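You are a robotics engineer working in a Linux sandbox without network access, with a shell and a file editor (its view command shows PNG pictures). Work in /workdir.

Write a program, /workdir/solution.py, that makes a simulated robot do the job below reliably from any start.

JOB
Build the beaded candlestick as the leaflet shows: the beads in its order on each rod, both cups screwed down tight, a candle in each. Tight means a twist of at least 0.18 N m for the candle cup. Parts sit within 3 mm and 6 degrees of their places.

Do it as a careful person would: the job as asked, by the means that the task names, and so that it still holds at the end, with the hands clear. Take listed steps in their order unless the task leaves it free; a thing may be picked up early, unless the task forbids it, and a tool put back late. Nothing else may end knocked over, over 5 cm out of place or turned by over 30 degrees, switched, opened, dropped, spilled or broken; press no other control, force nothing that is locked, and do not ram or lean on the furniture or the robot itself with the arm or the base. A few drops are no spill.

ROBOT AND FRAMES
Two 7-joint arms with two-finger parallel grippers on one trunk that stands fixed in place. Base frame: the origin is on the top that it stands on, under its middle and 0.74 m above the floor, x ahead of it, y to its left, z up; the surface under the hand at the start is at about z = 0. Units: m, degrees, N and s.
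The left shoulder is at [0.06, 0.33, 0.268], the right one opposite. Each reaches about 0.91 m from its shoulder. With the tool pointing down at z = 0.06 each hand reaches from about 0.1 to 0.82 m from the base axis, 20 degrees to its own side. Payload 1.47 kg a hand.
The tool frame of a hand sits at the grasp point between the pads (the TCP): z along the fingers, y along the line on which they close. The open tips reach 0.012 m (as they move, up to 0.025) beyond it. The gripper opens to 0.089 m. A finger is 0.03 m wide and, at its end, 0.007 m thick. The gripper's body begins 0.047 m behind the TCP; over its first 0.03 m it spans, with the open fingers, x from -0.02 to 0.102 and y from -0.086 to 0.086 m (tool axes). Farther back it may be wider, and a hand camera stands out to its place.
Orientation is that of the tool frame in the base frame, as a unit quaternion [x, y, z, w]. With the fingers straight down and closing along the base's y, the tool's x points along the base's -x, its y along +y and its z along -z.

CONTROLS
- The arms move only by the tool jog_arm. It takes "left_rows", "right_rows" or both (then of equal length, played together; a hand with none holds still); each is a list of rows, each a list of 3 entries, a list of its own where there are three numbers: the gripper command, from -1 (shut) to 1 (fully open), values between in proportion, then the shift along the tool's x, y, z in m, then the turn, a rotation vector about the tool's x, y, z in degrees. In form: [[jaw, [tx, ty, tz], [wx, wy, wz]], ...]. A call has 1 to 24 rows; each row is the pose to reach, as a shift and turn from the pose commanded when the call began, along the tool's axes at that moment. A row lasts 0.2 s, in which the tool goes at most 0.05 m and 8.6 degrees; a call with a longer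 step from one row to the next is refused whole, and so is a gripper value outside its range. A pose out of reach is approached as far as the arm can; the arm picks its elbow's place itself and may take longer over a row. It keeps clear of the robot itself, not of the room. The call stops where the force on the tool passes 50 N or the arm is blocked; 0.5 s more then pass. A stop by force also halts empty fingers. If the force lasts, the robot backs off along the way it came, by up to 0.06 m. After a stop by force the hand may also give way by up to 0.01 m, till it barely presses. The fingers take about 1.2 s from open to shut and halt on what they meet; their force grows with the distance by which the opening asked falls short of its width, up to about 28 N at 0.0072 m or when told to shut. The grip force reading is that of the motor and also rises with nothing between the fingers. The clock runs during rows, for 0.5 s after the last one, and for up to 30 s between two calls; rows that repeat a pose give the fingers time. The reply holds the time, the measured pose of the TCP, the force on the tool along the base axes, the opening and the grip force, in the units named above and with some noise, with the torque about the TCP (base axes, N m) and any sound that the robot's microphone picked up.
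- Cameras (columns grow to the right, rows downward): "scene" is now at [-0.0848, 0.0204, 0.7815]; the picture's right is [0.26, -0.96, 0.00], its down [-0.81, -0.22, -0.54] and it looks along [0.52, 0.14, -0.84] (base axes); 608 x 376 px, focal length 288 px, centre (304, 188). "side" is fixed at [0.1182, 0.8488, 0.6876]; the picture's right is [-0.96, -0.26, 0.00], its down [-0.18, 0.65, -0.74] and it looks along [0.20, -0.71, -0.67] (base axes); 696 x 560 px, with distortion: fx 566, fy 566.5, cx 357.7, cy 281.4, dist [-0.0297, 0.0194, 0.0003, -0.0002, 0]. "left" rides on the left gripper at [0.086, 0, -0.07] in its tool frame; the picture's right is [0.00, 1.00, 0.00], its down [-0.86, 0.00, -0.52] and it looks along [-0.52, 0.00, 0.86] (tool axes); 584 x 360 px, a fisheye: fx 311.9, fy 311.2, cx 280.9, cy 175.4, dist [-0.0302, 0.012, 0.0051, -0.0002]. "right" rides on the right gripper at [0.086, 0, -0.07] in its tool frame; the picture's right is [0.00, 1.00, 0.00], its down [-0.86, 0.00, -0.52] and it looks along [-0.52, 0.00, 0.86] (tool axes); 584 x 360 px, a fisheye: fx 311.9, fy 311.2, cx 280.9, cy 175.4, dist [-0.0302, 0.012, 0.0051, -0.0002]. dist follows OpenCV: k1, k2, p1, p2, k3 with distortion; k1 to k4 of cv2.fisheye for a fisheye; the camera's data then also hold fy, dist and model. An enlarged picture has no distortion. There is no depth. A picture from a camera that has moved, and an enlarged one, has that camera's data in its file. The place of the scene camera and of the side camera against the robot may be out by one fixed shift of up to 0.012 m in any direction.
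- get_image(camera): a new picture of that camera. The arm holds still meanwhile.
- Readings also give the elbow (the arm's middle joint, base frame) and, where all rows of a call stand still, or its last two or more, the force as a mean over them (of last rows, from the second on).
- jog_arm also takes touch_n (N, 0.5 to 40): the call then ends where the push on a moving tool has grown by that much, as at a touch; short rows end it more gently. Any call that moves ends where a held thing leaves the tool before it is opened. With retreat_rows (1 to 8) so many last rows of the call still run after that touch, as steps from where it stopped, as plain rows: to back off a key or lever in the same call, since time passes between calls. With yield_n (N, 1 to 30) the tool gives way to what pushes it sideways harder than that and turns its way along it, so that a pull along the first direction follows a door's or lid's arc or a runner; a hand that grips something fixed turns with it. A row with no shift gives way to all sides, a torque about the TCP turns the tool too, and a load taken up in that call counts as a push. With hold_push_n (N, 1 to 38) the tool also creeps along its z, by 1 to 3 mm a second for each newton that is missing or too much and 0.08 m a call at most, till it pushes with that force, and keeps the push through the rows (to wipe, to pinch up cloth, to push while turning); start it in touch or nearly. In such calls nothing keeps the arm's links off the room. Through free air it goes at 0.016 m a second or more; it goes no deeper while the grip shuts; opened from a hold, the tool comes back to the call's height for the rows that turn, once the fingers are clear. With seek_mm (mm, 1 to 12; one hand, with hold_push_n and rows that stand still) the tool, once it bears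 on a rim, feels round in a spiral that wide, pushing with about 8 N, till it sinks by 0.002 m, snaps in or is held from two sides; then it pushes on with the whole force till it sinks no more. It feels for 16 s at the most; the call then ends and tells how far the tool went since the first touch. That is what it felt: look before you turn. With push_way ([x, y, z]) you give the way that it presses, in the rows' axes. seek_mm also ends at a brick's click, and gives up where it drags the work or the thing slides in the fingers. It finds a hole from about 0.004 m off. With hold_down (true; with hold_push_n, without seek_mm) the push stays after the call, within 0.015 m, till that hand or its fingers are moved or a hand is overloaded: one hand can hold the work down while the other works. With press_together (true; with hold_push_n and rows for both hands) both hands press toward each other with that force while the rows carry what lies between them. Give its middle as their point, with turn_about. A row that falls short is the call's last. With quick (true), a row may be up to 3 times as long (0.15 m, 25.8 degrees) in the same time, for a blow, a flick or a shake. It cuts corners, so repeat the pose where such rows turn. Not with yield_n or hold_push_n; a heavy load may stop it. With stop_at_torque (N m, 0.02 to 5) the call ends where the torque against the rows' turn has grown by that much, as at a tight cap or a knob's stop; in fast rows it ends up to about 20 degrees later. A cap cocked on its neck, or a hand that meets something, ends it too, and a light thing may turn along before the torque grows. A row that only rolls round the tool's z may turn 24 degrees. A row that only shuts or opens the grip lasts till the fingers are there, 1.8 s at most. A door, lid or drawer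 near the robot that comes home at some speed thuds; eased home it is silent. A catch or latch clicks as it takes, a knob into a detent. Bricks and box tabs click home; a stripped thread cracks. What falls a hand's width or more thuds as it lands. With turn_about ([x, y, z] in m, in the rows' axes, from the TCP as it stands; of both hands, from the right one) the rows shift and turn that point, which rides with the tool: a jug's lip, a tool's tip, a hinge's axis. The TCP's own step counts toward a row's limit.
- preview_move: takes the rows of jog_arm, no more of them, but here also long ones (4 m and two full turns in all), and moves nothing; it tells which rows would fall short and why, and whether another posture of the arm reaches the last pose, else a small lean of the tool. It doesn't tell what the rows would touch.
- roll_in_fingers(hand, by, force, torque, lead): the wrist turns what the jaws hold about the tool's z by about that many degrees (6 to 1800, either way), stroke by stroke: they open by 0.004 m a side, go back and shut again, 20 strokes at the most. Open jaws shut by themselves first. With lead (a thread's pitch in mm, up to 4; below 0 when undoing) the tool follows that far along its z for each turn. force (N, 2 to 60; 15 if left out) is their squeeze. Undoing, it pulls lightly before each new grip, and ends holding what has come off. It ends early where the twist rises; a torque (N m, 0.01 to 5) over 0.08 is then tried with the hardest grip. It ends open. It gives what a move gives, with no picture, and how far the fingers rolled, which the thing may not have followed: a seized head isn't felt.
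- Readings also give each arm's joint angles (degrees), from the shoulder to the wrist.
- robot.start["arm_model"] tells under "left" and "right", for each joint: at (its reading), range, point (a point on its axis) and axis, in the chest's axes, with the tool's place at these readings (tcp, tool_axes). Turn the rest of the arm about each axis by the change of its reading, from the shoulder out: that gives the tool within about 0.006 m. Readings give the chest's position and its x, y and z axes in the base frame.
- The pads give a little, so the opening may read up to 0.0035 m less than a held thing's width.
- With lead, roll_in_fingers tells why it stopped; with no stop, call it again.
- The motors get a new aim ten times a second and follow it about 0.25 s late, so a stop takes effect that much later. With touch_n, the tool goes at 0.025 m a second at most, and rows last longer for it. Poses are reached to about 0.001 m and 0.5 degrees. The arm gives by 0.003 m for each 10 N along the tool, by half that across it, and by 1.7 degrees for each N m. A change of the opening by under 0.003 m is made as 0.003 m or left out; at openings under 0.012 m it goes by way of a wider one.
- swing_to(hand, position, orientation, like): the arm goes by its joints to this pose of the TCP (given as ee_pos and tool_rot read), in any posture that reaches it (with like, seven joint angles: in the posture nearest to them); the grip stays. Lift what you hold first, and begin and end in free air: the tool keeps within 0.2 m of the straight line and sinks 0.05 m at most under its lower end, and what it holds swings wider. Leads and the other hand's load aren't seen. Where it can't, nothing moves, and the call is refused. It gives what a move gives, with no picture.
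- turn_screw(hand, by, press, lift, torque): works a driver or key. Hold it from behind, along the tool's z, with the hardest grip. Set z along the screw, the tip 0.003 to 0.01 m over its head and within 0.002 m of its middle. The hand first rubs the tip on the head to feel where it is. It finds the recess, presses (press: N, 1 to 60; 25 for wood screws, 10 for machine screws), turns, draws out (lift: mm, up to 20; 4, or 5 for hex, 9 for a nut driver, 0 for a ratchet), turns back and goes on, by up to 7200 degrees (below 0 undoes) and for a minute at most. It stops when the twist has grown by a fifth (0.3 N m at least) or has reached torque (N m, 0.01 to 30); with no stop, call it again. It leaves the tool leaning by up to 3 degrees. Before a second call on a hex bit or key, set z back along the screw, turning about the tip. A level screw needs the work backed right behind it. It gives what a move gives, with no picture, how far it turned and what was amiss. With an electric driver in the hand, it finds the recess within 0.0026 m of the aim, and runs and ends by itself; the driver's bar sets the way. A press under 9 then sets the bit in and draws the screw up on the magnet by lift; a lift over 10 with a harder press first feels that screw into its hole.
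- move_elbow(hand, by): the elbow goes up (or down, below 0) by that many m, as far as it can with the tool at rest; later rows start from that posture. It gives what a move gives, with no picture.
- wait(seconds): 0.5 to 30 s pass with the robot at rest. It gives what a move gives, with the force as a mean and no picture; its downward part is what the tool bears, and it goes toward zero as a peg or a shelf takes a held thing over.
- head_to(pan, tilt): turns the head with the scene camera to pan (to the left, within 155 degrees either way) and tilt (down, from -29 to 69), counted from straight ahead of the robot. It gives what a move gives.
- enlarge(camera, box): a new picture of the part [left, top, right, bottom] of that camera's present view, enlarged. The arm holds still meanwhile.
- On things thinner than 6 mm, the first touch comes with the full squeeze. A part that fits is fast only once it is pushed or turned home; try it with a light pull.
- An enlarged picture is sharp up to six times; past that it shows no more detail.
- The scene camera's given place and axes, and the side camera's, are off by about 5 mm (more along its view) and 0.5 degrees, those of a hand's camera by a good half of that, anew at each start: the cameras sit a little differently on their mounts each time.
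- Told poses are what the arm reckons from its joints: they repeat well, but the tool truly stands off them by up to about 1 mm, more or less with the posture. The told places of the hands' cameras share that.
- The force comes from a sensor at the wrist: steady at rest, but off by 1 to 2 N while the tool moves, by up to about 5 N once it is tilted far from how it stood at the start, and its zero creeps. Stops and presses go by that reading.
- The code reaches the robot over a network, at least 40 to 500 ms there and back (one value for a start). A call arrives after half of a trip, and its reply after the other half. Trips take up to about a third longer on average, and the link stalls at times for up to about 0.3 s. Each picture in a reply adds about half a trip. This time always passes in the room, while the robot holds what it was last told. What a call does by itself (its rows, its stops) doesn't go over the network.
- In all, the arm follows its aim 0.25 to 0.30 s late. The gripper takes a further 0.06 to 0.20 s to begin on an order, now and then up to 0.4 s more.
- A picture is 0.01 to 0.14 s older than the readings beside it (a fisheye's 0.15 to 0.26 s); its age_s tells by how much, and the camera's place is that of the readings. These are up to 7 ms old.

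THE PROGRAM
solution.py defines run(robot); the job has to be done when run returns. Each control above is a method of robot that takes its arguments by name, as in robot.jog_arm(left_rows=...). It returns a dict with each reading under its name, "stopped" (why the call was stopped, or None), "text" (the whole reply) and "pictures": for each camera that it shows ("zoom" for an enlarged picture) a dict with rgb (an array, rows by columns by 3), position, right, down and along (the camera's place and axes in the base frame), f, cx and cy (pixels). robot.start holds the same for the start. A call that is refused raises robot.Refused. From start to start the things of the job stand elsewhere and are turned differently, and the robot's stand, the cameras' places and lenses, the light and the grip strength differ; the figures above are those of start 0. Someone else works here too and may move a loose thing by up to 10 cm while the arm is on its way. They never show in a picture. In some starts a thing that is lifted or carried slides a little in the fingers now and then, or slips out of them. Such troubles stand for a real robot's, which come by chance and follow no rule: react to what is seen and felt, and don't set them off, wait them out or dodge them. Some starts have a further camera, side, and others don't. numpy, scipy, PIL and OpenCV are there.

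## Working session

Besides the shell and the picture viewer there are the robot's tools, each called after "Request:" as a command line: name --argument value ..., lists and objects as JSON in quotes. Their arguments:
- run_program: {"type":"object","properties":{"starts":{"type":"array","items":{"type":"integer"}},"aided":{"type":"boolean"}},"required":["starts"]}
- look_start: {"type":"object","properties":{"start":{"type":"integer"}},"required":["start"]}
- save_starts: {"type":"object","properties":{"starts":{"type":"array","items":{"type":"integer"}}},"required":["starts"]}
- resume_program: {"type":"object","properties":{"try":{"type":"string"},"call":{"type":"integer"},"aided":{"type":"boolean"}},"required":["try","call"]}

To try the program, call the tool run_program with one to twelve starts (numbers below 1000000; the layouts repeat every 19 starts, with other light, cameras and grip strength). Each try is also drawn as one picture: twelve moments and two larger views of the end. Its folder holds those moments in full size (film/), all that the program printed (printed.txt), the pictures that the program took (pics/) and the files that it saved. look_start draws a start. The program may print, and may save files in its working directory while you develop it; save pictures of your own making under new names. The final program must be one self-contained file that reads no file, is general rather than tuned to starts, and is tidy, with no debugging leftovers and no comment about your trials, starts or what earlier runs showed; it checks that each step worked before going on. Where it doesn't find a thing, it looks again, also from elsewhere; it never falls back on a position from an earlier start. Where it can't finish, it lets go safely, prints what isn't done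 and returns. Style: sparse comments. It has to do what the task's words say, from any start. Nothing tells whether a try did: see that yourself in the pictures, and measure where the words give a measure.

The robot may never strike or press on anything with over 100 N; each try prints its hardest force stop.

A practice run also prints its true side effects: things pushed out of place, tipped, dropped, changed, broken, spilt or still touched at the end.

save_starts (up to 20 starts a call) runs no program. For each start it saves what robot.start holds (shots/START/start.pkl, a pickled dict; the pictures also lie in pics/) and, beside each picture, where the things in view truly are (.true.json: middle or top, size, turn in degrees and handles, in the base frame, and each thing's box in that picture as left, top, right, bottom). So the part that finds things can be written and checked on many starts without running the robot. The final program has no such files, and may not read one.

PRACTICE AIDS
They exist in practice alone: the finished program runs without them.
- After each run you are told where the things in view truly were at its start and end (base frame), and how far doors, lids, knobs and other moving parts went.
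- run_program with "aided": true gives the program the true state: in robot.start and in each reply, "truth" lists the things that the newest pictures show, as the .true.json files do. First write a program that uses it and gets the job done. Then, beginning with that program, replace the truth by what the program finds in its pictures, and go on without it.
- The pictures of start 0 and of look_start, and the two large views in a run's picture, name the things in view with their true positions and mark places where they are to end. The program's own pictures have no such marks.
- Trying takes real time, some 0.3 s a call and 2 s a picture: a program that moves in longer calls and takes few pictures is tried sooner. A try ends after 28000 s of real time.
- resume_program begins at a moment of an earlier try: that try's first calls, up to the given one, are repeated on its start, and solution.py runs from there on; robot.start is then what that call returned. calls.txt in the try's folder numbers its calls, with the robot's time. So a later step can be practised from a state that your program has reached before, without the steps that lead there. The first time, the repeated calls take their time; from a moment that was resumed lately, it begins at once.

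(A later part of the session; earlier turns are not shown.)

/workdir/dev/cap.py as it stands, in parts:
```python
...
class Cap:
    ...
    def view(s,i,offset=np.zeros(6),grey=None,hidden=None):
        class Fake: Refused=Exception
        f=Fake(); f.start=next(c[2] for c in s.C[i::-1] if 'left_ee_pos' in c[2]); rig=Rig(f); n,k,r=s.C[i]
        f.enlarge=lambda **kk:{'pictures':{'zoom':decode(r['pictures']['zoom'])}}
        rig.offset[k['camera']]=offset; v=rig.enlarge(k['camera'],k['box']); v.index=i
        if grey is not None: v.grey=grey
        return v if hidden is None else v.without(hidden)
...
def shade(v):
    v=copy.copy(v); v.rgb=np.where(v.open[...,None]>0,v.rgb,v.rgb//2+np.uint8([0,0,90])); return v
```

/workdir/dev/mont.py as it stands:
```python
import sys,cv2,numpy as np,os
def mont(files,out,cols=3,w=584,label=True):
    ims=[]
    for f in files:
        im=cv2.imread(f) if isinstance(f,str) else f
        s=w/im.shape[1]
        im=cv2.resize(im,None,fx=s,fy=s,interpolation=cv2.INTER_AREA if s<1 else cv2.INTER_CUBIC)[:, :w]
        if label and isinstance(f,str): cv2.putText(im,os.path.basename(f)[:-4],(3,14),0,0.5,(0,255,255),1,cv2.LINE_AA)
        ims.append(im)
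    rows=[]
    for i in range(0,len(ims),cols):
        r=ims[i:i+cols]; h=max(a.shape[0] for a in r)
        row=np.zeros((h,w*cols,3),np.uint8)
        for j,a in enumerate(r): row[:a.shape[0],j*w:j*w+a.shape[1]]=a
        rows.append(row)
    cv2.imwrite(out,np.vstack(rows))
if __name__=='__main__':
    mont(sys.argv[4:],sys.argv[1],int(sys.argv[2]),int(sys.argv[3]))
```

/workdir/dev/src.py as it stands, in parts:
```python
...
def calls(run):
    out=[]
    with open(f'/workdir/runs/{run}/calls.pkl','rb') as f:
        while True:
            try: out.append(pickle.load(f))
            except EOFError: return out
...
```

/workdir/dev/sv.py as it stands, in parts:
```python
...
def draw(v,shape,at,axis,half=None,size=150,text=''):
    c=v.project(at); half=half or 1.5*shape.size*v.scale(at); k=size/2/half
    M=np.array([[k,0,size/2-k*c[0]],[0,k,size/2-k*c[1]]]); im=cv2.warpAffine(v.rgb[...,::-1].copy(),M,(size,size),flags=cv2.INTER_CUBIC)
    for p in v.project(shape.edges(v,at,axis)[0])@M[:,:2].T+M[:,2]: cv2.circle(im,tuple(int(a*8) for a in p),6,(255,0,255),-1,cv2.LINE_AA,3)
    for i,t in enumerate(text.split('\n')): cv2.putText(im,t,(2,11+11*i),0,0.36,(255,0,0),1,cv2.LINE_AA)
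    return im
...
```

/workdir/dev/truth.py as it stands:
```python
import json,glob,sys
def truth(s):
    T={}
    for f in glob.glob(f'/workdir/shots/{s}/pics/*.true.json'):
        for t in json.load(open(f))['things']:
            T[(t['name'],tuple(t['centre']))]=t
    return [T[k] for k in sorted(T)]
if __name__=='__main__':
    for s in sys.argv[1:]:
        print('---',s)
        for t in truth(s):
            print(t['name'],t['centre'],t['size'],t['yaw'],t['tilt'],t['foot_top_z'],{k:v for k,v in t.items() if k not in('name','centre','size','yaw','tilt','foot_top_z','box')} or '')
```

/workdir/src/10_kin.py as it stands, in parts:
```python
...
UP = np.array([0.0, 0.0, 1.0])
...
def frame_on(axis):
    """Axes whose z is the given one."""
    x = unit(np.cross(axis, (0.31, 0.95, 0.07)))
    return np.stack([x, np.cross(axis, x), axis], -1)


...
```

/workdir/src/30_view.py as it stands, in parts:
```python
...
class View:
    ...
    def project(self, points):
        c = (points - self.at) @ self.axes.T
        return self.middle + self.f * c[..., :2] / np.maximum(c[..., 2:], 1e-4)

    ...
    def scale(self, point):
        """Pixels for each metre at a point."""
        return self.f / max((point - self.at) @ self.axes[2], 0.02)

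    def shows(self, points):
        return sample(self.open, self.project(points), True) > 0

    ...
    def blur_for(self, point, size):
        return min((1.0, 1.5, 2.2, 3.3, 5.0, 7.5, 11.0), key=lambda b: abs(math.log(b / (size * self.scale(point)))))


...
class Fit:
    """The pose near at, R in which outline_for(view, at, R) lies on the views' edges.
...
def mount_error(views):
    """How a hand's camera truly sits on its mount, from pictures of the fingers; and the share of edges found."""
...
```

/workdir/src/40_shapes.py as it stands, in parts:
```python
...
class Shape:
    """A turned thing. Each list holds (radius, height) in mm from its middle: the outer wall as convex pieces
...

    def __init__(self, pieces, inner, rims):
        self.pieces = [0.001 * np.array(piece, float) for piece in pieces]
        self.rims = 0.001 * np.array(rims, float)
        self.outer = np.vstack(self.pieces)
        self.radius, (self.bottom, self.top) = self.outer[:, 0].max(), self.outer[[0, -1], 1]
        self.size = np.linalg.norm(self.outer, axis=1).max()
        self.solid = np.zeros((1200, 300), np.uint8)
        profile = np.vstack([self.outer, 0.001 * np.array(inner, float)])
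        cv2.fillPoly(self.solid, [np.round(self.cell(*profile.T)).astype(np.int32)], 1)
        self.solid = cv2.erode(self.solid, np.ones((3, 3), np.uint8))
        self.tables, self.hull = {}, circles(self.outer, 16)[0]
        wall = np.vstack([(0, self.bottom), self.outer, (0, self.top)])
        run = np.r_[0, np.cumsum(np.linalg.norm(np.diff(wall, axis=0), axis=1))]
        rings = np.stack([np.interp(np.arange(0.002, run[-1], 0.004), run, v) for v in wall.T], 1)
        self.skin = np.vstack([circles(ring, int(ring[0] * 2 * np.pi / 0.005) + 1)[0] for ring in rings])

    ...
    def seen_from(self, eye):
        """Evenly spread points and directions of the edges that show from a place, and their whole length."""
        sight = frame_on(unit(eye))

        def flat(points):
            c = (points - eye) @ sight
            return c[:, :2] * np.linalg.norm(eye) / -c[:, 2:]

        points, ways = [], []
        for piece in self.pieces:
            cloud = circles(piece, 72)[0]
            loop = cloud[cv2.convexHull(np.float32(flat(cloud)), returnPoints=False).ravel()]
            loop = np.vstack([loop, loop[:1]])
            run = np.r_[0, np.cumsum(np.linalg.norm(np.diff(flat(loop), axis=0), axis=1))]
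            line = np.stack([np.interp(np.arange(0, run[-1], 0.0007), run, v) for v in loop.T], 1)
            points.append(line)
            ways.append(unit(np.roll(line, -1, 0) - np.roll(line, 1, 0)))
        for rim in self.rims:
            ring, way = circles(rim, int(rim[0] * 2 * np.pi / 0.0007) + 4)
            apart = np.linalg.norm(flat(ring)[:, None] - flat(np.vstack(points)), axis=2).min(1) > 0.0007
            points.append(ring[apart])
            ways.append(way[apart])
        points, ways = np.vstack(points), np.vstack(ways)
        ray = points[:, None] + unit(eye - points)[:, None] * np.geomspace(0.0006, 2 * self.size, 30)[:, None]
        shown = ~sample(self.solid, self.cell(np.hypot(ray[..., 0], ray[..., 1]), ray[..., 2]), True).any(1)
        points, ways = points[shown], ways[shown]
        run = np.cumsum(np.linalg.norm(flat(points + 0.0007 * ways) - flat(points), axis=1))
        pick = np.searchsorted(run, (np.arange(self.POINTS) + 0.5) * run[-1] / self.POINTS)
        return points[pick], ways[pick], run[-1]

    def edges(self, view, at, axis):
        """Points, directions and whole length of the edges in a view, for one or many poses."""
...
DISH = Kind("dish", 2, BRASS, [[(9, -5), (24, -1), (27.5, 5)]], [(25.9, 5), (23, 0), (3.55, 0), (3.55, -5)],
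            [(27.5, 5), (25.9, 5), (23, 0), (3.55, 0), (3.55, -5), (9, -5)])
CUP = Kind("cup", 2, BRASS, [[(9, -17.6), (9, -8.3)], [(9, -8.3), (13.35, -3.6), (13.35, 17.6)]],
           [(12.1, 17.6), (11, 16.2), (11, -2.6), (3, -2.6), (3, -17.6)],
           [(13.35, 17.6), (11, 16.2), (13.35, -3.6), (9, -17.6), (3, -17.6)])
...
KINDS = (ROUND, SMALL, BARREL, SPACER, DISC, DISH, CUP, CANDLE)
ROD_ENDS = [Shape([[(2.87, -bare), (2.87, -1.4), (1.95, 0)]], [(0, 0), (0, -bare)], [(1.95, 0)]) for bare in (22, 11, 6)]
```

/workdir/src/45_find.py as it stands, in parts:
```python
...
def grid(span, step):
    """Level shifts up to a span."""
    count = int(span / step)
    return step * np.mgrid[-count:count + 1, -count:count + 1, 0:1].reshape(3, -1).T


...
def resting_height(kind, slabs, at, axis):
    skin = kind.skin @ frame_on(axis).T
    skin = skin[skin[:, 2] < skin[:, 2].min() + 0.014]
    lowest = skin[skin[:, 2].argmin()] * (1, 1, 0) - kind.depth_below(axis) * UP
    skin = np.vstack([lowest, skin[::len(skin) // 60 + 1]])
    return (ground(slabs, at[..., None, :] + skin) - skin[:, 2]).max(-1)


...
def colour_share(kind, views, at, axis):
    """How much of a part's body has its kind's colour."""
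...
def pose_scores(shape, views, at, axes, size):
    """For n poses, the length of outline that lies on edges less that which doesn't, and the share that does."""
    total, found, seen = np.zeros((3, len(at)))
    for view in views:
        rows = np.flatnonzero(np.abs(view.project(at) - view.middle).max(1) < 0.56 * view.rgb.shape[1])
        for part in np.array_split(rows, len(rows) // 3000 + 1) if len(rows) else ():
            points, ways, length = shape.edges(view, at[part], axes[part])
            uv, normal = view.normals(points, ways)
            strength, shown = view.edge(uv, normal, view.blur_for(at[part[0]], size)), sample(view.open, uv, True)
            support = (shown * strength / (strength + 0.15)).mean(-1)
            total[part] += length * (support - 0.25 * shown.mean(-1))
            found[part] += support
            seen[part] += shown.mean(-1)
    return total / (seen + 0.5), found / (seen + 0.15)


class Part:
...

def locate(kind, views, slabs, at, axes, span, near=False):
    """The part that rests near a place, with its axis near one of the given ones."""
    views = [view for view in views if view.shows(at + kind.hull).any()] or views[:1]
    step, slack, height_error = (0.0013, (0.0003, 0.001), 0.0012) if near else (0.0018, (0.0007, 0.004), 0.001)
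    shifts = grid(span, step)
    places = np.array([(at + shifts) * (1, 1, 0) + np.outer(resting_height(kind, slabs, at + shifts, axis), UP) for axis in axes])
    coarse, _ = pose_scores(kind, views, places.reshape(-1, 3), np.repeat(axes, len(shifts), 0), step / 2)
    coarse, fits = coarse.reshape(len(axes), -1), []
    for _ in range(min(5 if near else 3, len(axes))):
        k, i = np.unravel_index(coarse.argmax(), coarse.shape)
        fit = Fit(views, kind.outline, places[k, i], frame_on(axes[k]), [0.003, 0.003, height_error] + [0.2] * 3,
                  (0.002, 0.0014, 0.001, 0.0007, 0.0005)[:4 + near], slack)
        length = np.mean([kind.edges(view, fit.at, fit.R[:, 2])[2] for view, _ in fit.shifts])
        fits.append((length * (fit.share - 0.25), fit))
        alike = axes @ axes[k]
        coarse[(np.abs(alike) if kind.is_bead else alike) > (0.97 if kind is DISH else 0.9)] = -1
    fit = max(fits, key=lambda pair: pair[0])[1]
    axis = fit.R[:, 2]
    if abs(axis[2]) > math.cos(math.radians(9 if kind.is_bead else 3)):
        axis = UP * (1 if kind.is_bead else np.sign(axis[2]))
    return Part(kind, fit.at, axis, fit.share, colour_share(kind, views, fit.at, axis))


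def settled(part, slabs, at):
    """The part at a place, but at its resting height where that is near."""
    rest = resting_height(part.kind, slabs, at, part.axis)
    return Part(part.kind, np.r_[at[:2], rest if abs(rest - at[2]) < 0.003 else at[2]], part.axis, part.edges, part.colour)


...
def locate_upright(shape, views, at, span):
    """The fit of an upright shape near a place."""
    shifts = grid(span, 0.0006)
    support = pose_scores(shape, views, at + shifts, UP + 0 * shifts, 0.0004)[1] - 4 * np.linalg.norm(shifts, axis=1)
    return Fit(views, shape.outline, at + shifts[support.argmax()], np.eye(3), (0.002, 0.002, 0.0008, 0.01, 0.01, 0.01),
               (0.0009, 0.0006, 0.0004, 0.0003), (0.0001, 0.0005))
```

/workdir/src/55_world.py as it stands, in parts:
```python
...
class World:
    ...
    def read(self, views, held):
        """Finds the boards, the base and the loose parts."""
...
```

```bash
cd /workdir; cut -c1-230 runs/018_start0/log.txt | head -70; cat dev/sv.py dev/t9.py dev/show.py dev/src.py
```

```text
[56 54s] grasp spacer bead left at [ 0.3499 -0.0685  0.0171] [0.0196 0.3201 0.9472] cost 1.89 z [ 0.0222  0.3625 -0.9317] True
[63 64s] seen spacer bead [ 0.3492 -0.0679  0.0155] [0. 0. 1.] d [-0.6834  0.6833 -1.6016] edges 0.80 colour 0.90
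[63 64s] TROUBLE the spacer bead lies otherwise than it seemed
[64 66s] grasp spacer bead left at [0.3329 0.3954 0.015 ] [0. 0. 1.] cost 1.59 z [ 0.  0. -1.] True
[71 72s] seen spacer bead [0.3341 0.3946 0.0145] [0. 0. 1.] d [ 1.1388 -0.7337 -0.5202] edges 0.69 colour 0.93
[73 74s] down [ 0.3456 -0.0474  0.4217] [0.2 0.3 0. ] hold [0.     0.     0.0196] [ 0.  0. -1.]
[74 75s] grip 0.0185 [0.  0.4 0. ]
[78 81s] aim hold [ 0.9643 -0.0156 18.4403] [ 0.0451 -0.0049 -0.999 ] 0.60 mouth [0.2947 0.0918 0.172 ] [-0.6496 -0.1892  0.0426] 0.63
[80 83s] aim hold [ 1.1808 -0.0063 18.2448] [ 0.0478 -0.0048 -0.9988] 0.67 mouth [0.2946 0.0919 0.1723] [-0.7714 -0.0112  0.3279] 0.48
[84 86s] enter None [ 0.299  -0.0051  8.1   ] [ 0.5 -0.3  0. ]
[85 87s] lower None [ 0.399  -0.0051 67.8   ] [ 0.3 -0.4 -0.2] fall 0.088
[86 88s] TEXT heard: thud
[89 90s] confirm [-0.4288  0.196  -0.1127] 0.54 0.89
[89 90s] grasp spacer bead left at [ 0.4192 -0.191   0.015 ] [0. 0. 1.] cost 1.59 z [ 0.  0. -1.] True
[95 96s] seen spacer bead [ 0.4167 -0.1909  0.016 ] [0. 0. 1.] d [-2.4211  0.1444  1.0001] edges 0.69 colour 0.88
[97 98s] down [0.1512 0.3033 0.2015] [ 0.1  0.2 -0.2] hold [0.     0.     0.0196] [ 0.  0. -1.]
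[98 99s] grip 0.0185 [0.1 0.3 0.1]
[102 104s] aim hold [ 1.4849  0.4347 18.5217] [-0.2763  0.001  -0.9611] 0.37 mouth [0.3929 0.0731 0.1356] [-0.6355  0.134  -0.4341] 0.59
[104 107s] aim hold [ 1.5414  0.1027 18.1879] [-0.3139 -0.0084 -0.9494] 0.38 mouth [0.3929 0.0728 0.1361] [-0.6063 -0.1806  0.146 ] 0.65
[104 107s] TROUBLE the spacer bead has turned in the fingers
[109 110s] aim hold [ 2.3159 -0.0292 18.6856] [-0.066   0.0066 -0.9978] 0.46 mouth [0.3941 0.0742 0.1354] [ 1.151   1.3867 -0.6473] 0.73
[111 112s] aim hold [ 2.0732  0.0045 18.9615] [-0.0322 -0.002  -0.9995] 0.50 mouth [0.3936 0.0735 0.1361] [0.6434 0.6634 0.1295] 0.49
[111 112s] TROUBLE the spacer bead has turned in the fingers
[116 116s] aim hold [ 1.6609 -0.0438 17.9945] [-0.3407 -0.013  -0.9401] 0.38 mouth [0.393  0.0735 0.1357] [-0.5483  0.0135 -0.3047] 0.55
[118 119s] aim hold [ 1.484  -0.0209 18.0683] [-0.3517  0.0001 -0.9361] 0.44 mouth [0.393  0.0733 0.1357] [-0.5463 -0.2101 -0.3429] 0.63
[118 119s] TROUBLE the spacer bead has turned in the fingers
[159 183s] aim hold [ 2.1104  0.0048 18.8791] [-0.0506 -0.0117 -0.9987] 0.48 mouth [0.3942 0.0735 0.1354] [-0.2971  0.368  -0.5545] 0.72
[161 186s] aim hold [ 7.1098  0.1624 13.1166] [-0.307  -0.0218 -0.9515] 0.34 mouth [0.3945 0.0736 0.1351] [ 0.0079  0.4927 -0.9151] 0.73
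[165 189s] enter None [ 0.923  -0.6352  8.151 ] [-1.7 -0.1 -1.9]
[166 190s] lower None [ 1.723  -0.5352 64.251 ] [-2.2 -0.1 -1.3] fall 0.054
[170 193s] confirm [-0.1205  0.1623  0.067 ] 0.10 0.28
[172 195s] confirm [0.1398 0.2386 0.139 ] 0.09 0.28
[208 243s] TROUBLE the spacer bead didn't stay on
[208 243s] grasp spacer bead left at [0.3202 0.3218 0.0171] [-0.3133 -0.0609  0.9477] cost 0.86 z [-0.0237 -0.0046 -0.9997] True
[214 253s] seen spacer bead [0.3228 0.3216 0.015 ] [0. 0. 1.] d [ 2.6605 -0.1351 -2.1585] edges 0.76 colour 0.93
[214 253s] TROUBLE the spacer bead lies otherwise than it seemed
[215 255s] grasp spacer bead left at [0.4839 0.1914 0.006 ] [0. 0. 1.] cost 1.59 z [ 0.  0. -1.] True
[221 261s] seen spacer bead [0.484  0.1916 0.0064] [0. 0. 1.] d [0.0637 0.13   0.3799] edges 0.75 colour 0.95
[223 263s] down [0.0134 0.0421 0.3015] [ 0.  -0.1  0.3] hold [0.     0.     0.0196] [ 0.  0. -1.]
[224 263s] grip 0.0179 [ 0.1 -0.1  0.3]
[228 270s] aim hold [ 3.4555  0.2054 15.8792] [-0.1731 -0.008  -0.9849] 0.40 mouth [0.3896 0.0712 0.1361] [-1.3527 -0.4166  0.068 ] 0.55
[230 273s] aim hold [ 3.24    0.1229 16.1372] [-0.1603 -0.0344 -0.9865] 0.45 mouth [0.3897 0.0711 0.1353] [-1.2678 -0.516  -0.6989] 0.57
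[232 275s] stopped jog_arm stopped in row 3 (left hand): the force on the tool changed by as much as was asked; the commanded pose now li
[234 276s] stopped jog_arm stopped in row 3 (left hand): the force on the tool changed by as much as was asked; the commanded pose now li
[234 276s] enter stopped in row 3 (left hand): the force on the tool changed by as much as was asked; the commanded pose now lies on the row's line, as far along as the tool got [-0.0715  0.387  -4.7572] [ 0.8  0.8 -3.4]
[236 277s] stopped jog_arm stopped in row 4 (left hand): the force on the tool changed by as much as was asked; the commanded pose now li
[236 277s] enter stopped in row 4 (left hand): the force on the tool changed by as much as was asked; the commanded pose now lies on the row's line, as far along as the tool got [-1.1376 -1.6693 -4.953 ] [ 1.   1.  -3.3]
[238 278s] stopped jog_arm stopped in row 3 (left hand): the force on the tool changed by as much as was asked; the commanded pose now li
[238 278s] enter stopped in row 3 (left hand): the force on the tool changed by as much as was asked; the commanded pose now lies on the row's line, as far along as the tool got [-0.2969 -0.0814 -4.9608] [ 0.6  0.9 -3.3]
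[239 278s] TROUBLE the spacer bead didn't go on
[279 343s] aim hold [ 2.9424  0.1695 16.024 ] [-0.1785 -0.0544 -0.9824] 0.42 mouth [0.3898 0.0714 0.1354] [-1.367  -0.2467 -0.553 ] 0.69
[281 346s] aim hold [ 1.5309  0.0328 17.6361] [-0.1112 -0.0142 -0.9937] 0.47 mouth [0.3898 0.0712 0.1353] [-1.3995 -0.3933 -0.6605] 0.66
[285 348s] stopped jog_arm stopped in row 3 (left hand): the force on the tool changed by as much as was asked; the commanded pose now li
[285 348s] enter stopped in row 3 (left hand): the force on the tool changed by as much as was asked; the commanded pose now lies on the row's line, as far along as the tool got [-0.2184 -0.2162 -2.8679] [-0.3  0.1  0.5]
[287 350s] stopped jog_arm stopped in row 4 (left hand): the force on the tool changed by as much as was asked; the commanded pose now li
[287 350s] enter stopped in row 4 (left hand): the force on the tool changed by as much as was asked; the commanded pose now lies on the row's line, as far along as the tool got [ 0.6134  0.9306 -2.8629] [-0.7  0.1  0.9]
[289 351s] stopped jog_arm stopped in row 3 (left hand): the force on the tool changed by as much as was asked; the commanded pose now li
[289 351s] enter stopped in row 3 (left hand): the force on the tool changed by as much as was asked; the commanded pose now lies on the row's line, as far along as the tool got [ 0.8134 -0.1694 -2.9629] [ 0.1 -0.3  0.5]
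[290 352s] TROUBLE the spacer bead didn't go on
[294 355s] aim hold [ 5.4196  0.5233 13.3107] [-0.2574 -0.0474 -0.9651] 0.39 mouth [0.3898 0.0714 0.1356] [-0.0414  0.2198 -0.379 ] 0.60
[296 358s] aim hold [ 5.5805  0.5453 13.0818] [-0.2683 -0.084  -0.9597] 0.46 mouth [0.39   0.0716 0.1351] [ 0.2194  0.329  -0.9081] 0.57
[300 363s] enter None [ 1.6175 -0.4996  8.1903] [-2.2  0.3 -1.6]
[301 364s] lower None [ 1.5175 -0.3996 63.9903] [-2.6  0.3 -1.7] fall 0.054
[305 368s] confirm [-0.1594  0.3105  0.0878] 0.08 0.31
[307 370s] confirm [-0.2505  0.2578  0.1112] 0.09 0.35
[343 423s] grasp round bead left at [ 0.3107 -0.081   0.0228] [-0.0648 -0.9458  0.3181] cost 0.04 z [ 0.025   0.3649 -0.9307] True
[350 434s] seen round bead [ 0.3088 -0.0818  0.0218] [0. 0. 1.] d [-1.9591 -0.7566 -0.973 ] edges 0.80 colour 0.91
[350 434s] TROUBLE the round bead lies otherwise than it seemed
[351 436s] grasp round bead left at [ 0.4385 -0.0589  0.021 ] [0. 0. 1.] cost 0.45 z [ 0.6124  0.6124 -0.5   ] True
[358 442s] seen round bead [ 0.437  -0.0599  0.0222] [0. 0. 1.] d [-1.5012 -1.0339  1.1997] edges 0.75 colour 0.91
from src import *
import os
OFFS=pickle.load(open('/workdir/dev/offs.pkl','rb'))
def survey(s):
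    V=views_of(f'015_start{s}',{h:OFFS[s,h] for h in HANDS})
    return V,[v for v in V if v.box[1]==0 and v.box[3]==205]
def scatter(groups,xr,yr,size=600,title=''):
    im=np.full((size,size,3),255,np.uint8)
    f=lambda p:(int((p[0]-xr[0])/(xr[1]-xr[0])*size),int((yr[1]-p[1])/(yr[1]-yr[0])*size))
    for a in np.arange(-3,3,0.2):
        cv2.line(im,f((a,yr[0])),f((a,yr[1])),(230,230,230)); cv2.line(im,f((xr[0],a)),f((xr[1],a)),(230,230,230))
        cv2.putText(im,'%.1f'%a,(f((a,0))[0]-8,size-3),0,0.35,(0,0,0)); cv2.putText(im,'%.1f'%a,(0,f((0,a))[1]+3),0,0.35,(0,0,0))
    for col,P in groups:
        for p in P: cv2.circle(im,f(p),1,col,-1)
    cv2.putText(im,title,(40,15),0,0.5,(0,0,0)); return im
def draw(v,shape,at,axis,half=None,size=150,text=''):
    c=v.project(at); half=half or 1.5*shape.size*v.scale(at); k=size/2/half
    M=np.array([[k,0,size/2-k*c[0]],[0,k,size/2-k*c[1]]]); im=cv2.warpAffine(v.rgb[...,::-1].copy(),M,(size,size),flags=cv2.INTER_CUBIC)
    for p in v.project(shape.edges(v,at,axis)[0])@M[:,:2].T+M[:,2]: cv2.circle(im,tuple(int(a*8) for a in p),6,(255,0,255),-1,cv2.LINE_AA,3)
    for i,t in enumerate(text.split('\n')): cv2.putText(im,t,(2,11+11*i),0,0.36,(255,0,0),1,cv2.LINE_AA)
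    return im
def bestview(T,at): return max(T,key=lambda v:v.shows(at+0.015*CORNERS).sum()+unit(v.at-at)[2]*0.5)
NAME={'spacer':SPACER,'round':ROUND,'disc':DISC,'barrel':BARREL,'small':SMALL,'drip':DISH,'beeswax':CANDLE}
KN={k.name:k for k in KINDS}
def load_world(s):
    r,B,tips,P=pickle.load(open(f'/workdir/dev/world{s}.pkl','rb'))
    w=World(Room(r['side_wall'],r['back_wall'],r['leaflet'],r['leaflet_yaw'])); w.boards=[Slab(b['middle'],b['yaw'],b['half'],b['top']) for b in B]
    w.stand.tips=tips; w.parts=[Part(KN[n],a,x) for n,a,x in P]; return w
def prep(T,room):
    for h in HANDS:
        g=table_tone([v for v in T if v.camera==h])
        for v in T:
            if v.camera==h: v.grey[1:]=g[1:]
    for v in T: v.hide_room(room)
from sv import *
class Fake:
    Refused=Exception
def job_for(s):
    f=Fake(); f.start=calls(f'015_start{s}')[0][2]; j=Job(f); j.world=load_world(s)
    def swing(hand,q):
        o,a=link_frames(hand,q); j.rig.state={**j.rig.state,hand+'_joint angles':np.degrees(q)}
    j.swing=swing
    for h in('right','left'): j.park(h)
    return j
if __name__=='__main__':
  for s in map(int,sys.argv[1:]):
    j=job_for(s); st=j.world.stand; line=''; T0=time.time()
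    steps=[r for i in range(10) for r in(0,1) if i<len(LEAFLET_ORDER[r])]+[1,0]
    for rod in steps:
        kind=(LEAFLET_ORDER[rod]+(CANDLE,))[len(st.stacks[rod])]; t0=time.time()
        parts=[p for p in j.world.parts if p.kind is kind]
        b=j.choose(parts,rod)
        if not b: line+=' | %s NONE %s %.0fs'%(kind.name[:4],[(p.at,p.axis) for p in parts],time.time()-t0); st.stacks[rod].append(kind); j.world.parts.remove(parts[0]); continue
        g,d=b; pl=Placer(st,rod,j.spaces(),j.near()); o=pl.plan(d.hand,g.hold)
        lean=np.degrees(np.arctan2(g.hold.axis[0],-g.hold.axis[2])); fall=(o.low+o.R@g.hold.bottom)[2]-pl.seat
        line+=' | %s %s %.1f t%.0f f%.0f%s %.0fs'%(kind.name[:4],d.hand[0],g.cost,-lean,fall*1000,'' if d.high[2]-d.low[2]>0.15 else ' LOW',time.time()-t0)
        j.world.parts.remove(g.part); st.stacks[rod].append(kind)
        if kind is CUP:
            t0=time.time()
            try: ov,pr=j.plan_screwing(rod); line+=' [%s %.1f %.1f %.0fs]'%(ov.hand[0],ov.cost,pr.cost,time.time()-t0)
            except Trouble as e: line+=' [FAIL]'
            st.tight[rod]=True
    print(s,'%.0fs'%(time.time()-T0),line,flush=True)
import sys; sys.path.insert(0,'/workdir/dev')
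from src import *
run=sys.argv[1]; C=calls(run); ims=[]
ids=[int(a) for a in sys.argv[2:]]
for i in ids:
    while C[i][0]!='enlarge': i-=1
    im=decode(C[i][2]['pictures']['zoom'])['rgb'][...,::-1].copy(); s=400/max(im.shape[:2]); im=cv2.resize(im,None,fx=s,fy=s,interpolation=cv2.INTER_AREA)
    im=np.pad(im,((0,400-im.shape[0]),(0,400-im.shape[1]),(0,0))); cv2.putText(im,'%d %s'%(i,C[i][1]['box']),(3,14),0,0.45,(0,255,255),1,cv2.LINE_AA); ims.append(im)
mont(ims,'/workdir/view/a.png',4,400)
import glob,sys
sys.path.insert(0,'/workdir/dev')
for _f in sorted(glob.glob('/workdir/src/*.py')): exec(compile(open(_f).read(),_f,'exec'))
import pickle,time
def note(*a): pass
from mont import mont
from truth import truth
np.set_printoptions(precision=4,suppress=True,linewidth=200)
def calls(run):
    out=[]
    with open(f'/workdir/runs/{run}/calls.pkl','rb') as f:
        while True:
            try: out.append(pickle.load(f))
            except EOFError: return out
def decode(p):
    p=dict(p); p['rgb']=cv2.imdecode(np.frombuffer(p['rgb'],np.uint8),1)[...,::-1].copy(); return p
def views_of(run,offsets=None):
    """(call index, camera, box, View, state) for each enlarge of a recorded run."""
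    class Fake:
        Refused=Exception
    C=calls(run); f=Fake(); f.start=C[0][2]; rig=Rig(f); out=[]
    if offsets: rig.offset.update(offsets)
    for i,(n,k,r) in enumerate(C):
        if 'left_ee_pos' in r: rig.state=r
        if n=='enlarge' and 'refused' not in r:
            f.enlarge=lambda **kk: {'pictures':{'zoom':decode(r['pictures']['zoom'])}}
            v=rig.enlarge(k['camera'],k['box']); v.index=i; v.box=k['box']; v.state=rig.state; out.append(v)
    return out
def ortho(views,x0,x1,y0,y1,res,z):
    X,Y=np.meshgrid(np.arange(x1,x0,-res),np.arange(y1,y0,-res),indexing='ij'); P=np.stack([X,Y,0*X+z],-1)
    best=np.full(X.shape,-1.); img=np.zeros(X.shape+(3,),np.uint8)
    for v in views:
        w=np.where(v.shows(P),unit(v.at-P)[...,2],-2); m=w>best; img[m]=sample(v.rgb,v.project(P))[m]; best=np.maximum(best,w)
    return img[...,::-1].copy()
```

```bash
cd /workdir; python3 - <<'EOF'
import re
def sub(f,a,b):
    s=open(f).read(); assert s.count(a)==1,(f,a,s.count(a)); open(f,'w').write(s.replace(a,b))
# rod ends: no fake bottom arc
sub('src/40_shapes.py','''    def __init__(self, pieces, inner, rims):
        self.pieces =''','''    def __init__(self, pieces, inner, rims, goes_on=False):
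        self.goes_on = goes_on
        self.pieces =''')
sub('src/40_shapes.py','''        points, ways = points[shown], ways[shown]
''','''        shown &= ~(self.goes_on & (points[:, 2] < self.bottom + 1e-5))
        points, ways = points[shown], ways[shown]
''')
sub('src/40_shapes.py','''ROD_ENDS = [Shape([[(2.87, -bare), (2.87, -1.4), (1.95, 0)]], [(0, 0), (0, -bare)], [(1.95, 0)]) for bare in (22, 11, 6)]''',
'''ROD_ENDS = [Shape([[(2.87, -bare), (2.87, -1.4), (1.95, 0)]], [(0, 0), (0, -bare)], [(1.95, 0), (2.87, -1.4)], goes_on=True)
            for bare in (22, 11, 6)]''')
EOF
cat > dev/t.py <<'EOF'
from cap import *
class C2(Cap):
    def __init__(s,run): s.run=run; s.C=calls(run)
c=C2('018_start0')
V=[c.view(i) for i,x in enumerate(c.C[:16]) if x[0]=='enlarge' and x[1]['camera']=='left'][:3]
off,sh=mount_error(V); print(off,sh)
ims=[]
for i,at in[(366,(0.2946,0.0919,0.172)),(414,(0.2946,0.0919,0.172)),(511,(0.2946,0.0919,0.172)),(551,(0.2946,0.0919,0.172)),(78,(0.2946,0.0919,0.172)),(80,(0.2946,0.0919,0.172)),(102,(0.393,0.073,0.136)),(104,(0.393,0.073,0.136))]:
    while c.C[i][0]!='enlarge': i-=1
    v=c.view(i,off); at=np.array(at)
    fit=locate_upright(ROD_ENDS[0],[v],at,0.009); print(i,(fit.at-at)*1000,fit.share)
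    ims.append(draw(shade(v),ROD_ENDS[0],fit.at,UP,half=0.014*v.scale(at),size=400))
mont(ims,'/workdir/view/a.png',4,400)
EOF
cd dev; python3 t.py; grep -n "aim hold" ../runs/018_start0/log.txt | sed -n 20,40p | cut -c1-200
```

```text
[-0.0024  0.0019  0.0051 -0.0047  0.0013 -0.0029] 0.9089088023792614
366 [ 0.063   0.1712 -0.0309] 0.050611524968533904
414 [-0.5876  0.2375 -0.0046] 0.078323022643132
511 [-0.0629  0.6926  0.0587] 0.18393421173095703
551 [-0.2872  0.1571 -0.0012] 0.055811133649614125
78 [ 0.1042 -0.1689  0.0264] 0.6713352203369141
80 [ 0.8679 -0.088   0.2413] 0.6587905883789062
102 [-0.1235  0.1015 -0.3709] 0.4919366063298406
104 [ 0.1549  0.0782 -0.1714] 0.65237215402964
77:[374 460s] aim hold [-10.9963   0.0605  18.1646] [ 0.8559  0.0082 -0.517 ] 0.47 mouth [0.2868 0.0919 0.1723] [ 0.306  -0.0211  0.3109] 0.67
79:[414 520s] aim hold [-11.1651   0.0999  18.1204] [ 0.8558  0.0126 -0.5171] 0.40 mouth [0.2877 0.0922 0.172 ] [-0.2641 -0.1888 -0.0096] 0.07
81:[453 581s] aim hold [-11.344   -0.0182  18.3017] [ 0.8531  0.0206 -0.5213] 0.41 mouth [0.2865 0.0916 0.172 ] [ 0.1159 -0.3622 -0.0431] 0.27
87:[511 654s] aim hold [-6.7973 -0.0515 15.3591] [ 0.8564  0.0007 -0.5163] 0.55 mouth [0.2884 0.0917 0.172 ] [-0.1383 -0.3855  0.0086] 0.13
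89:[551 714s] aim hold [-6.8134 -0.0644 15.2082] [ 0.8576  0.0021 -0.5143] 0.57 mouth [0.286  0.0919 0.1721] [-0.0188 -0.1215  0.0862] 0.25
91:[590 772s] aim hold [-7.0522 -0.0456 15.1205] [ 0.8583  0.0021 -0.5132] 0.57 mouth [0.2861 0.0922 0.1719] [-0.0685 -0.4276 -0.0607] 0.21
93:[629 831s] aim hold [-7.2023 -0.0464 15.0204] [ 0.8588 -0.0005 -0.5123] 0.56 mouth [0.2863 0.0917 0.1721] [ 0.1846 -0.5728  0.0574] 0.23
100:[691 910s] aim hold [-9.4745  0.2289 15.9751] [ 0.8728 -0.0143 -0.4878] 0.51 mouth [0.2873 0.0916 0.1722] [-0.4588 -0.0776  0.1816] 0.24
```

```bash
cd /workdir/dev; sed -i 's/(366,(0.2946/(366,(0.287/;s/(414,(0.2946/(414,(0.287/;s/(511,(0.2946/(511,(0.287/;s/(551,(0.2946/(551,(0.287/' t.py; python3 t.py
```

```text
[-0.0024  0.0019  0.0051 -0.0047  0.0013 -0.0029] 0.9089088023792614
366 [-0.457  -0.0251  0.3802] 0.5010841988228463
414 [-0.3459 -0.2368 -0.0246] 0.27285864546492294
511 [-0.2282 -0.2263  0.0671] 0.24311650765908732
551 [-0.071  -0.6557  0.0605] 0.21440521446434227
78 [ 0.1042 -0.1689  0.0264] 0.6713352203369141
80 [ 0.8679 -0.088   0.2413] 0.6587905883789062
102 [-0.1235  0.1015 -0.3709] 0.4919366063298406
104 [ 0.1549  0.0782 -0.1714] 0.65237215402964
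```

View /workdir/view/a.png

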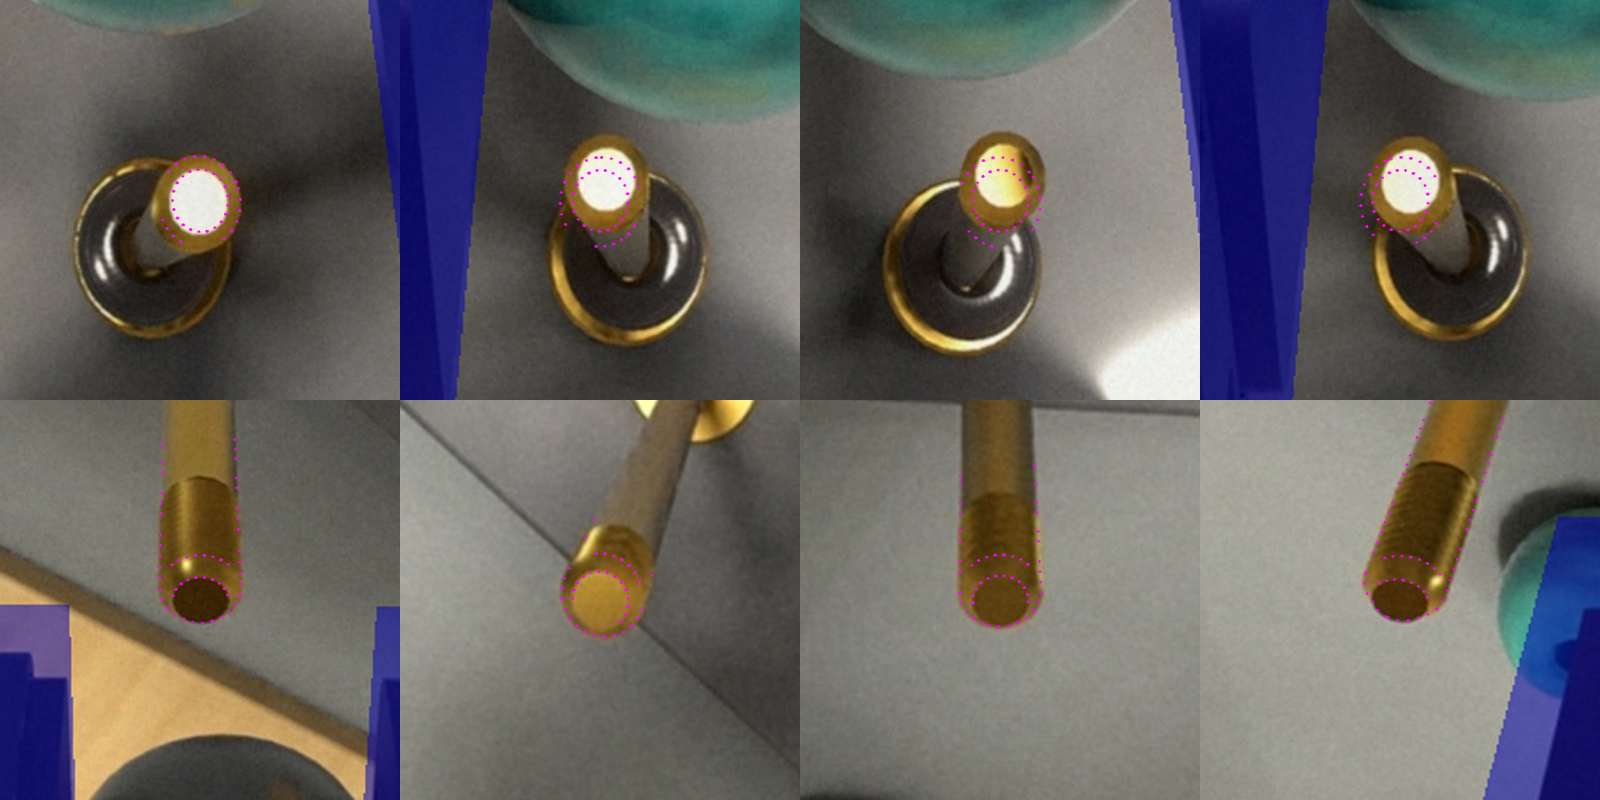

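```bash
cd /workdir/dev; cat >> t.py <<'EOF'
v=c.view(414,off); at=np.array((0.287,0.0919,0.172)); print(v.rgb.shape,v.middle,v.f,v.project(at),c.C[414][1],v.scale(at),v.blur_for(at,0.0004))
shifts=grid(0.003,0.0006); s=pose_scores(ROD_ENDS[0],[v],at+shifts,UP+0*shifts,0.0004)[1]; print((s.reshape(11,11)*100).round())
EOF
python3 t.py | tail -13
```

```text
104 [ 0.1549  0.0782 -0.1714] 0.65237215402964
(584, 584, 3) [ 330.9 -156.2] 1055.0 [291.479  327.7895] {'camera': 'left', 'box': [202, 221, 341, 360]} 7230.558657564335 3.3
[[0. 0. 0. 0. 0. 0. 0. 0. 0. 0. 0.]
 [0. 0. 0. 0. 0. 0. 0. 0. 0. 0. 0.]
 [0. 0. 0. 0. 0. 0. 0. 0. 0. 0. 0.]
 [0. 0. 0. 0. 0. 0. 0. 0. 0. 0. 0.]
 [0. 0. 0. 0. 0. 0. 0. 0. 0. 0. 0.]
 [0. 0. 0. 0. 0. 0. 0. 0. 0. 0. 0.]
 [0. 0. 0. 0. 0. 0. 0. 0. 0. 0. 0.]
 [0. 0. 0. 0. 0. 0. 0. 0. 0. 0. 0.]
 [0. 0. 0. 0. 0. 0. 0. 0. 0. 0. 0.]
 [0. 0. 0. 0. 0. 0. 0. 0. 0. 0. 0.]
 [0. 0. 0. 0. 0. 0. 0. 0. 0. 0. 0.]]
```

```bash
cd /workdir; cat > dev/ed.py <<'EOF'
def sub(f,a,b):
    f='/workdir/'+f; s=open(f).read(); assert s.count(a)==1,(f,a,s.count(a)); open(f,'w').write(s.replace(a,b))
def between(f,a,b,new):
    """replace from the start of a up to the start of b (None = end)"""
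    f='/workdir/'+f; s=open(f).read(); assert s.count(a)==1,(f,a,s.count(a)); i=s.index(a); j=len(s) if b is None else s.index(b,i+1); open(f,'w').write(s[:i]+new+s[j:])
EOF
cd dev; python3 - <<'EOF'
from ed import *
sub('src/45_find.py','''        rows = np.flatnonzero(np.abs(view.project(at) - view.middle).max(1) < 0.56 * view.rgb.shape[1])
''','''        half = np.array(view.rgb.shape[1::-1]) / 2
        rows = np.flatnonzero((np.abs(view.project(at) - half) < 1.12 * half).all(1))
''')
between('src/45_find.py','def locate(kind','def settled','''def locate(kind, views, slabs, at, axes, span, near=False):
    """The part that rests near a place, upright or with its axis near one of the given ones."""
    views = [view for view in views if view.shows(at + kind.hull).any()] or views[:1]
    step, slack, height_error = (0.0013, (0.0003, 0.001), 0.0012) if near else (0.0018, (0.0007, 0.004), 0.001)
    shifts, axes = grid(span, step), np.vstack([UP, axes[axes[:, 2] < 0.999]])
    places = np.array([(at + shifts) * (1, 1, 0) + np.outer(resting_height(kind, slabs, at + shifts, axis), UP) for axis in axes])
    coarse, _ = pose_scores(kind, views, places.reshape(-1, 3), np.repeat(axes, len(shifts), 0), step / 2)
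    coarse, fits = coarse.reshape(len(axes), -1), []
    for tried in range(min(5 if near else 4, len(axes))):
        k = coarse.max(1).argmax() if tried else 0
        fit = Fit(views, kind.outline, places[k, coarse[k].argmax()], frame_on(axes[k]),
                  [0.003, 0.003, height_error] + [0.2 if tried else 0.002] * 3, (0.002, 0.0014, 0.001, 0.0007, 0.0005)[:4 + near], slack)
        length = np.mean([kind.edges(view, fit.at, fit.R[:, 2])[2] for view, _ in fit.shifts])
        steady = not tried or not 0.25 < abs(fit.R[2, 2]) < (0.995 if kind is CUP else 2)
        fits.append((length * (fit.share - 0.25 - (0 if steady else 0.04 if near or kind is DISH else 0.1)), fit))
        alike = axes @ axes[k]
        coarse[(np.abs(alike) if kind.is_bead else alike) > (0.97 if kind is DISH or not tried else 0.9)] = -1
    fit = max(fits, key=lambda pair: pair[0])[1]
    axis = fit.R[:, 2]
    if abs(axis[2]) > math.cos(math.radians(9 if kind.is_bead else 3)):
        axis = UP * (1 if kind.is_bead else np.sign(axis[2]))
    return Part(kind, fit.at, axis, fit.share, colour_share(kind, views, fit.at, axis))


''')
EOF
cat t5.py; python3 t.py | head -9
```

```text
from sv import *
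W=pickle.load(open('dev/worlds.pkl','rb')); ims=[]
for s in map(int,sys.argv[1:]):
    V,T=survey(s); room,B,P=W[s]; t0=time.time()
    sc=[v for v in V if v.camera=='scene']; sw=side_wall(sc); bw=back_wall(sc,sw); lf0=find_leaflet(sc,np.array([bw-0.235,sw+0.687,0]),(0.07,0.11),0.004)
    sw2=side_wall([v for v in T if v.camera=='right']); sw3=side_wall(V[-1:])
    lf=find_leaflet(T,lf0[0],(0.03,0.03),0.003); print(s,"walls %.3f %.3f %.3f"%(sw,sw3,bw),lf0[0],lf[0],"%.0f"%np.degrees(lf[1])); room=Room(sw3+0.003,bw,*lf)
    for h in HANDS:
        g=table_tone([v for v in T if v.camera==h])
        for v in T:
            if v.camera==h: v.grey[1:]=g[1:]
    for v in T: v.hide_room(room)
    w=World(room); w.read(T,[])
    tb=[t for t in truth(s) if t['name'].startswith('candlest')][0]
    print('  %.0fs'%(time.time()-t0),len(w.parts),'tall',w.stand.tips[0],'yaw %.0f'%np.degrees(w.stand.plate.yaw),tb['yaw'])
    pickle.dump((room.__dict__,[b.__dict__ for b in w.boards],w.stand.tips,[(p.kind.name,p.at,p.axis) for p in w.parts]),open(f'dev/world{s}.pkl','wb'))
    line=''
    for k in KINDS:
        line+=' | '+k.name[:4]
        for p in [g for g in w.parts if g.kind is k]:
            tr=[t for t in truth(s) if NAME.get(t['name'].split()[0]) is k and np.linalg.norm(p.at-t['centre'])<0.01]
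            line+=' %.2f'%p.score
            if tr:
                tl=np.degrees(np.arccos(abs(p.axis[2]))); tt=min(tr[0]['tilt'],180-tr[0]['tilt'])
                if abs(tl-tt)>15: line+='(%.0f)'%(tl-tt)
            else: line+='?'
            if k is CUP or p.score<0.45: ims.append(draw(bestview(T,p.at),k,p.at,p.axis,size=170,text='%d %s\n%.2f'%(s,k.name,p.score)))
    print('  ',line)
mont(ims,'view/a%s.png'%sys.argv[1],10,170)
[-0.0024  0.0019  0.0051 -0.0047  0.0013 -0.0029] 0.9089088023792614
366 [-0.472  -0.026   0.4791] 0.47775149989772486
414 [-1.2106 -1.4267  0.4358] 0.5416502050451331
511 [-1.0905 -1.5876  0.6478] 0.6715011596679688
551 [-1.1944 -1.5986  0.5452] 0.5506982030095281
78 [ 0.1042 -0.1689  0.0264] 0.6713352203369141
80 [ 0.8679 -0.088   0.2413] 0.6587905883789062
102 [-0.1235  0.1015 -0.3709] 0.4919366063298406
104 [ 0.1549  0.0782 -0.1714] 0.65237215402964
```

```bash
cd /workdir; (python3 dev/t5.py 0 1 2 3 4 > /tmp/a.txt 2>&1 &) ; python3 dev/t5.py 5 6 7 8 9 > /tmp/b.txt 2>&1; sleep 15; cat /tmp/a.txt /tmp/b.txt | grep -v walls
```

```text
  25s 20 tall [0.2914 0.0638 0.172 ] yaw -19 161.0
    | roun 0.70 0.68 0.61 | smal 0.64 0.59 | barr 0.74 0.68 | spac 0.59 0.56? 0.50? 0.42? | disc 0.83 0.73 0.73 | dish 0.77 0.66? | cup 0.64? 0.57? | cand 0.81? 0.63
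  25s 20 tall [0.2509 0.1984 0.172 ] yaw 46 -134.0
    | roun 0.70 0.66 0.64 | smal 0.64 0.58 | barr 0.70 0.62 | spac 0.67 0.57 0.55 0.52? | disc 0.89 0.78 0.74 | dish 0.74? 0.69 | cup 0.63? 0.60? | cand 0.85? 0.55
  25s 20 tall [0.2862 0.1523 0.172 ] yaw -15 165.0
    | roun 0.75 0.66(26) 0.52 | smal 0.60 0.58 | barr 0.74 0.56 | spac 0.60 0.59 0.56 0.53? | disc 0.83 0.80 0.48 | dish 0.69 0.56? | cup 0.71? 0.58? | cand 0.71 0.69?
  20s 20 tall [0.4439 0.1603 0.172 ] yaw 7 -173.0
    | roun 0.72 0.67 0.64 | smal 0.79 0.75 | barr 0.74 0.74 | spac 0.76 0.74 0.65? 0.60 | disc 0.86 0.83 0.82 | dish 0.82 0.63? | cup 0.75? 0.71? | cand 0.68 0.68?
  32s 20 tall [0.2818 0.1584 0.172 ] yaw 76 -104.0
    | roun 0.73 0.57 0.52 | smal 0.59 0.55 | barr 0.67 0.67 | spac 0.69 0.58? 0.57 0.48 | disc 0.72 0.68 0.67 | dish 0.79 0.42? | cup 0.65? 0.49? | cand 0.84 0.76?
```

```bash
sleep 5; cat /tmp/a.txt | head -30
```

```text
0 walls -0.520 -0.528 0.736 [0.515 0.173 0.   ] [0.521 0.173 0.   ] -1
  30s 20 tall [0.2956 0.092  0.172 ] yaw 169 -11.0
    | roun 0.70 0.56 0.51 | smal 0.58 0.53 | barr 0.61 0.60 | spac 0.68 0.57 0.54 0.48? | disc 0.87 0.86 0.68 | dish 0.62? 0.57 | cup 0.50? 0.41? | cand 0.74 0.65?
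1 walls -0.494 -0.478 0.644 [0.431 0.167 0.   ] [0.434 0.173 0.   ] -1
  27s 20 tall [0.2482 0.1073 0.172 ] yaw -59 121.0
    | roun 0.74 0.73 0.68 | smal 0.80 0.63 | barr 0.72 0.62 | spac 0.75 0.64 0.56 0.53? | disc 0.82 0.82 0.71 | dish 0.59 0.57? | cup 0.67? 0.57? | cand 0.73 0.71?
2 walls -0.468 -0.482 0.654 [0.425 0.181 0.   ] [0.416 0.172 0.   ] 1
  29s 20 tall [0.2726 0.1638 0.172 ] yaw -7 172.0
    | roun 0.67 0.58 0.52 | smal 0.52 0.49 | barr 0.69 0.67 | spac 0.61 0.58? 0.56 0.56? | disc 0.76 0.72 0.69 | dish 0.71? 0.65 | cup 0.63? 0.51? | cand 0.85? 0.76
3 walls -0.534 -0.530 0.708 [0.475 0.119 0.   ] [0.466 0.116 0.   ] 0
  34s 20 tall [0.3877 0.1221 0.172 ] yaw -35 145.0
    | roun 0.64(84) 0.58 0.57 | smal 0.59 0.59 | barr 0.59 0.53 | spac 0.58 0.54? 0.49? 0.45? | disc 0.84 0.70 0.61 | dish 0.62 0.35? | cup 0.60? 0.44? | cand 0.56 0.54?
4 walls -0.552 -0.530 0.690 [0.473 0.145 0.   ] [0.446 0.154 0.   ] -4
  27s 20 tall [0.1948 0.0657 0.172 ] yaw -118 62.0
    | roun 0.68 0.68 0.66 | smal 0.66 0.62 | barr 0.76 0.73 | spac 0.70 0.63? 0.63 0.61 | disc 0.83 0.81 0.76 | dish 0.80 0.69? | cup 0.67? 0.38? | cand 0.78? 0.76
```

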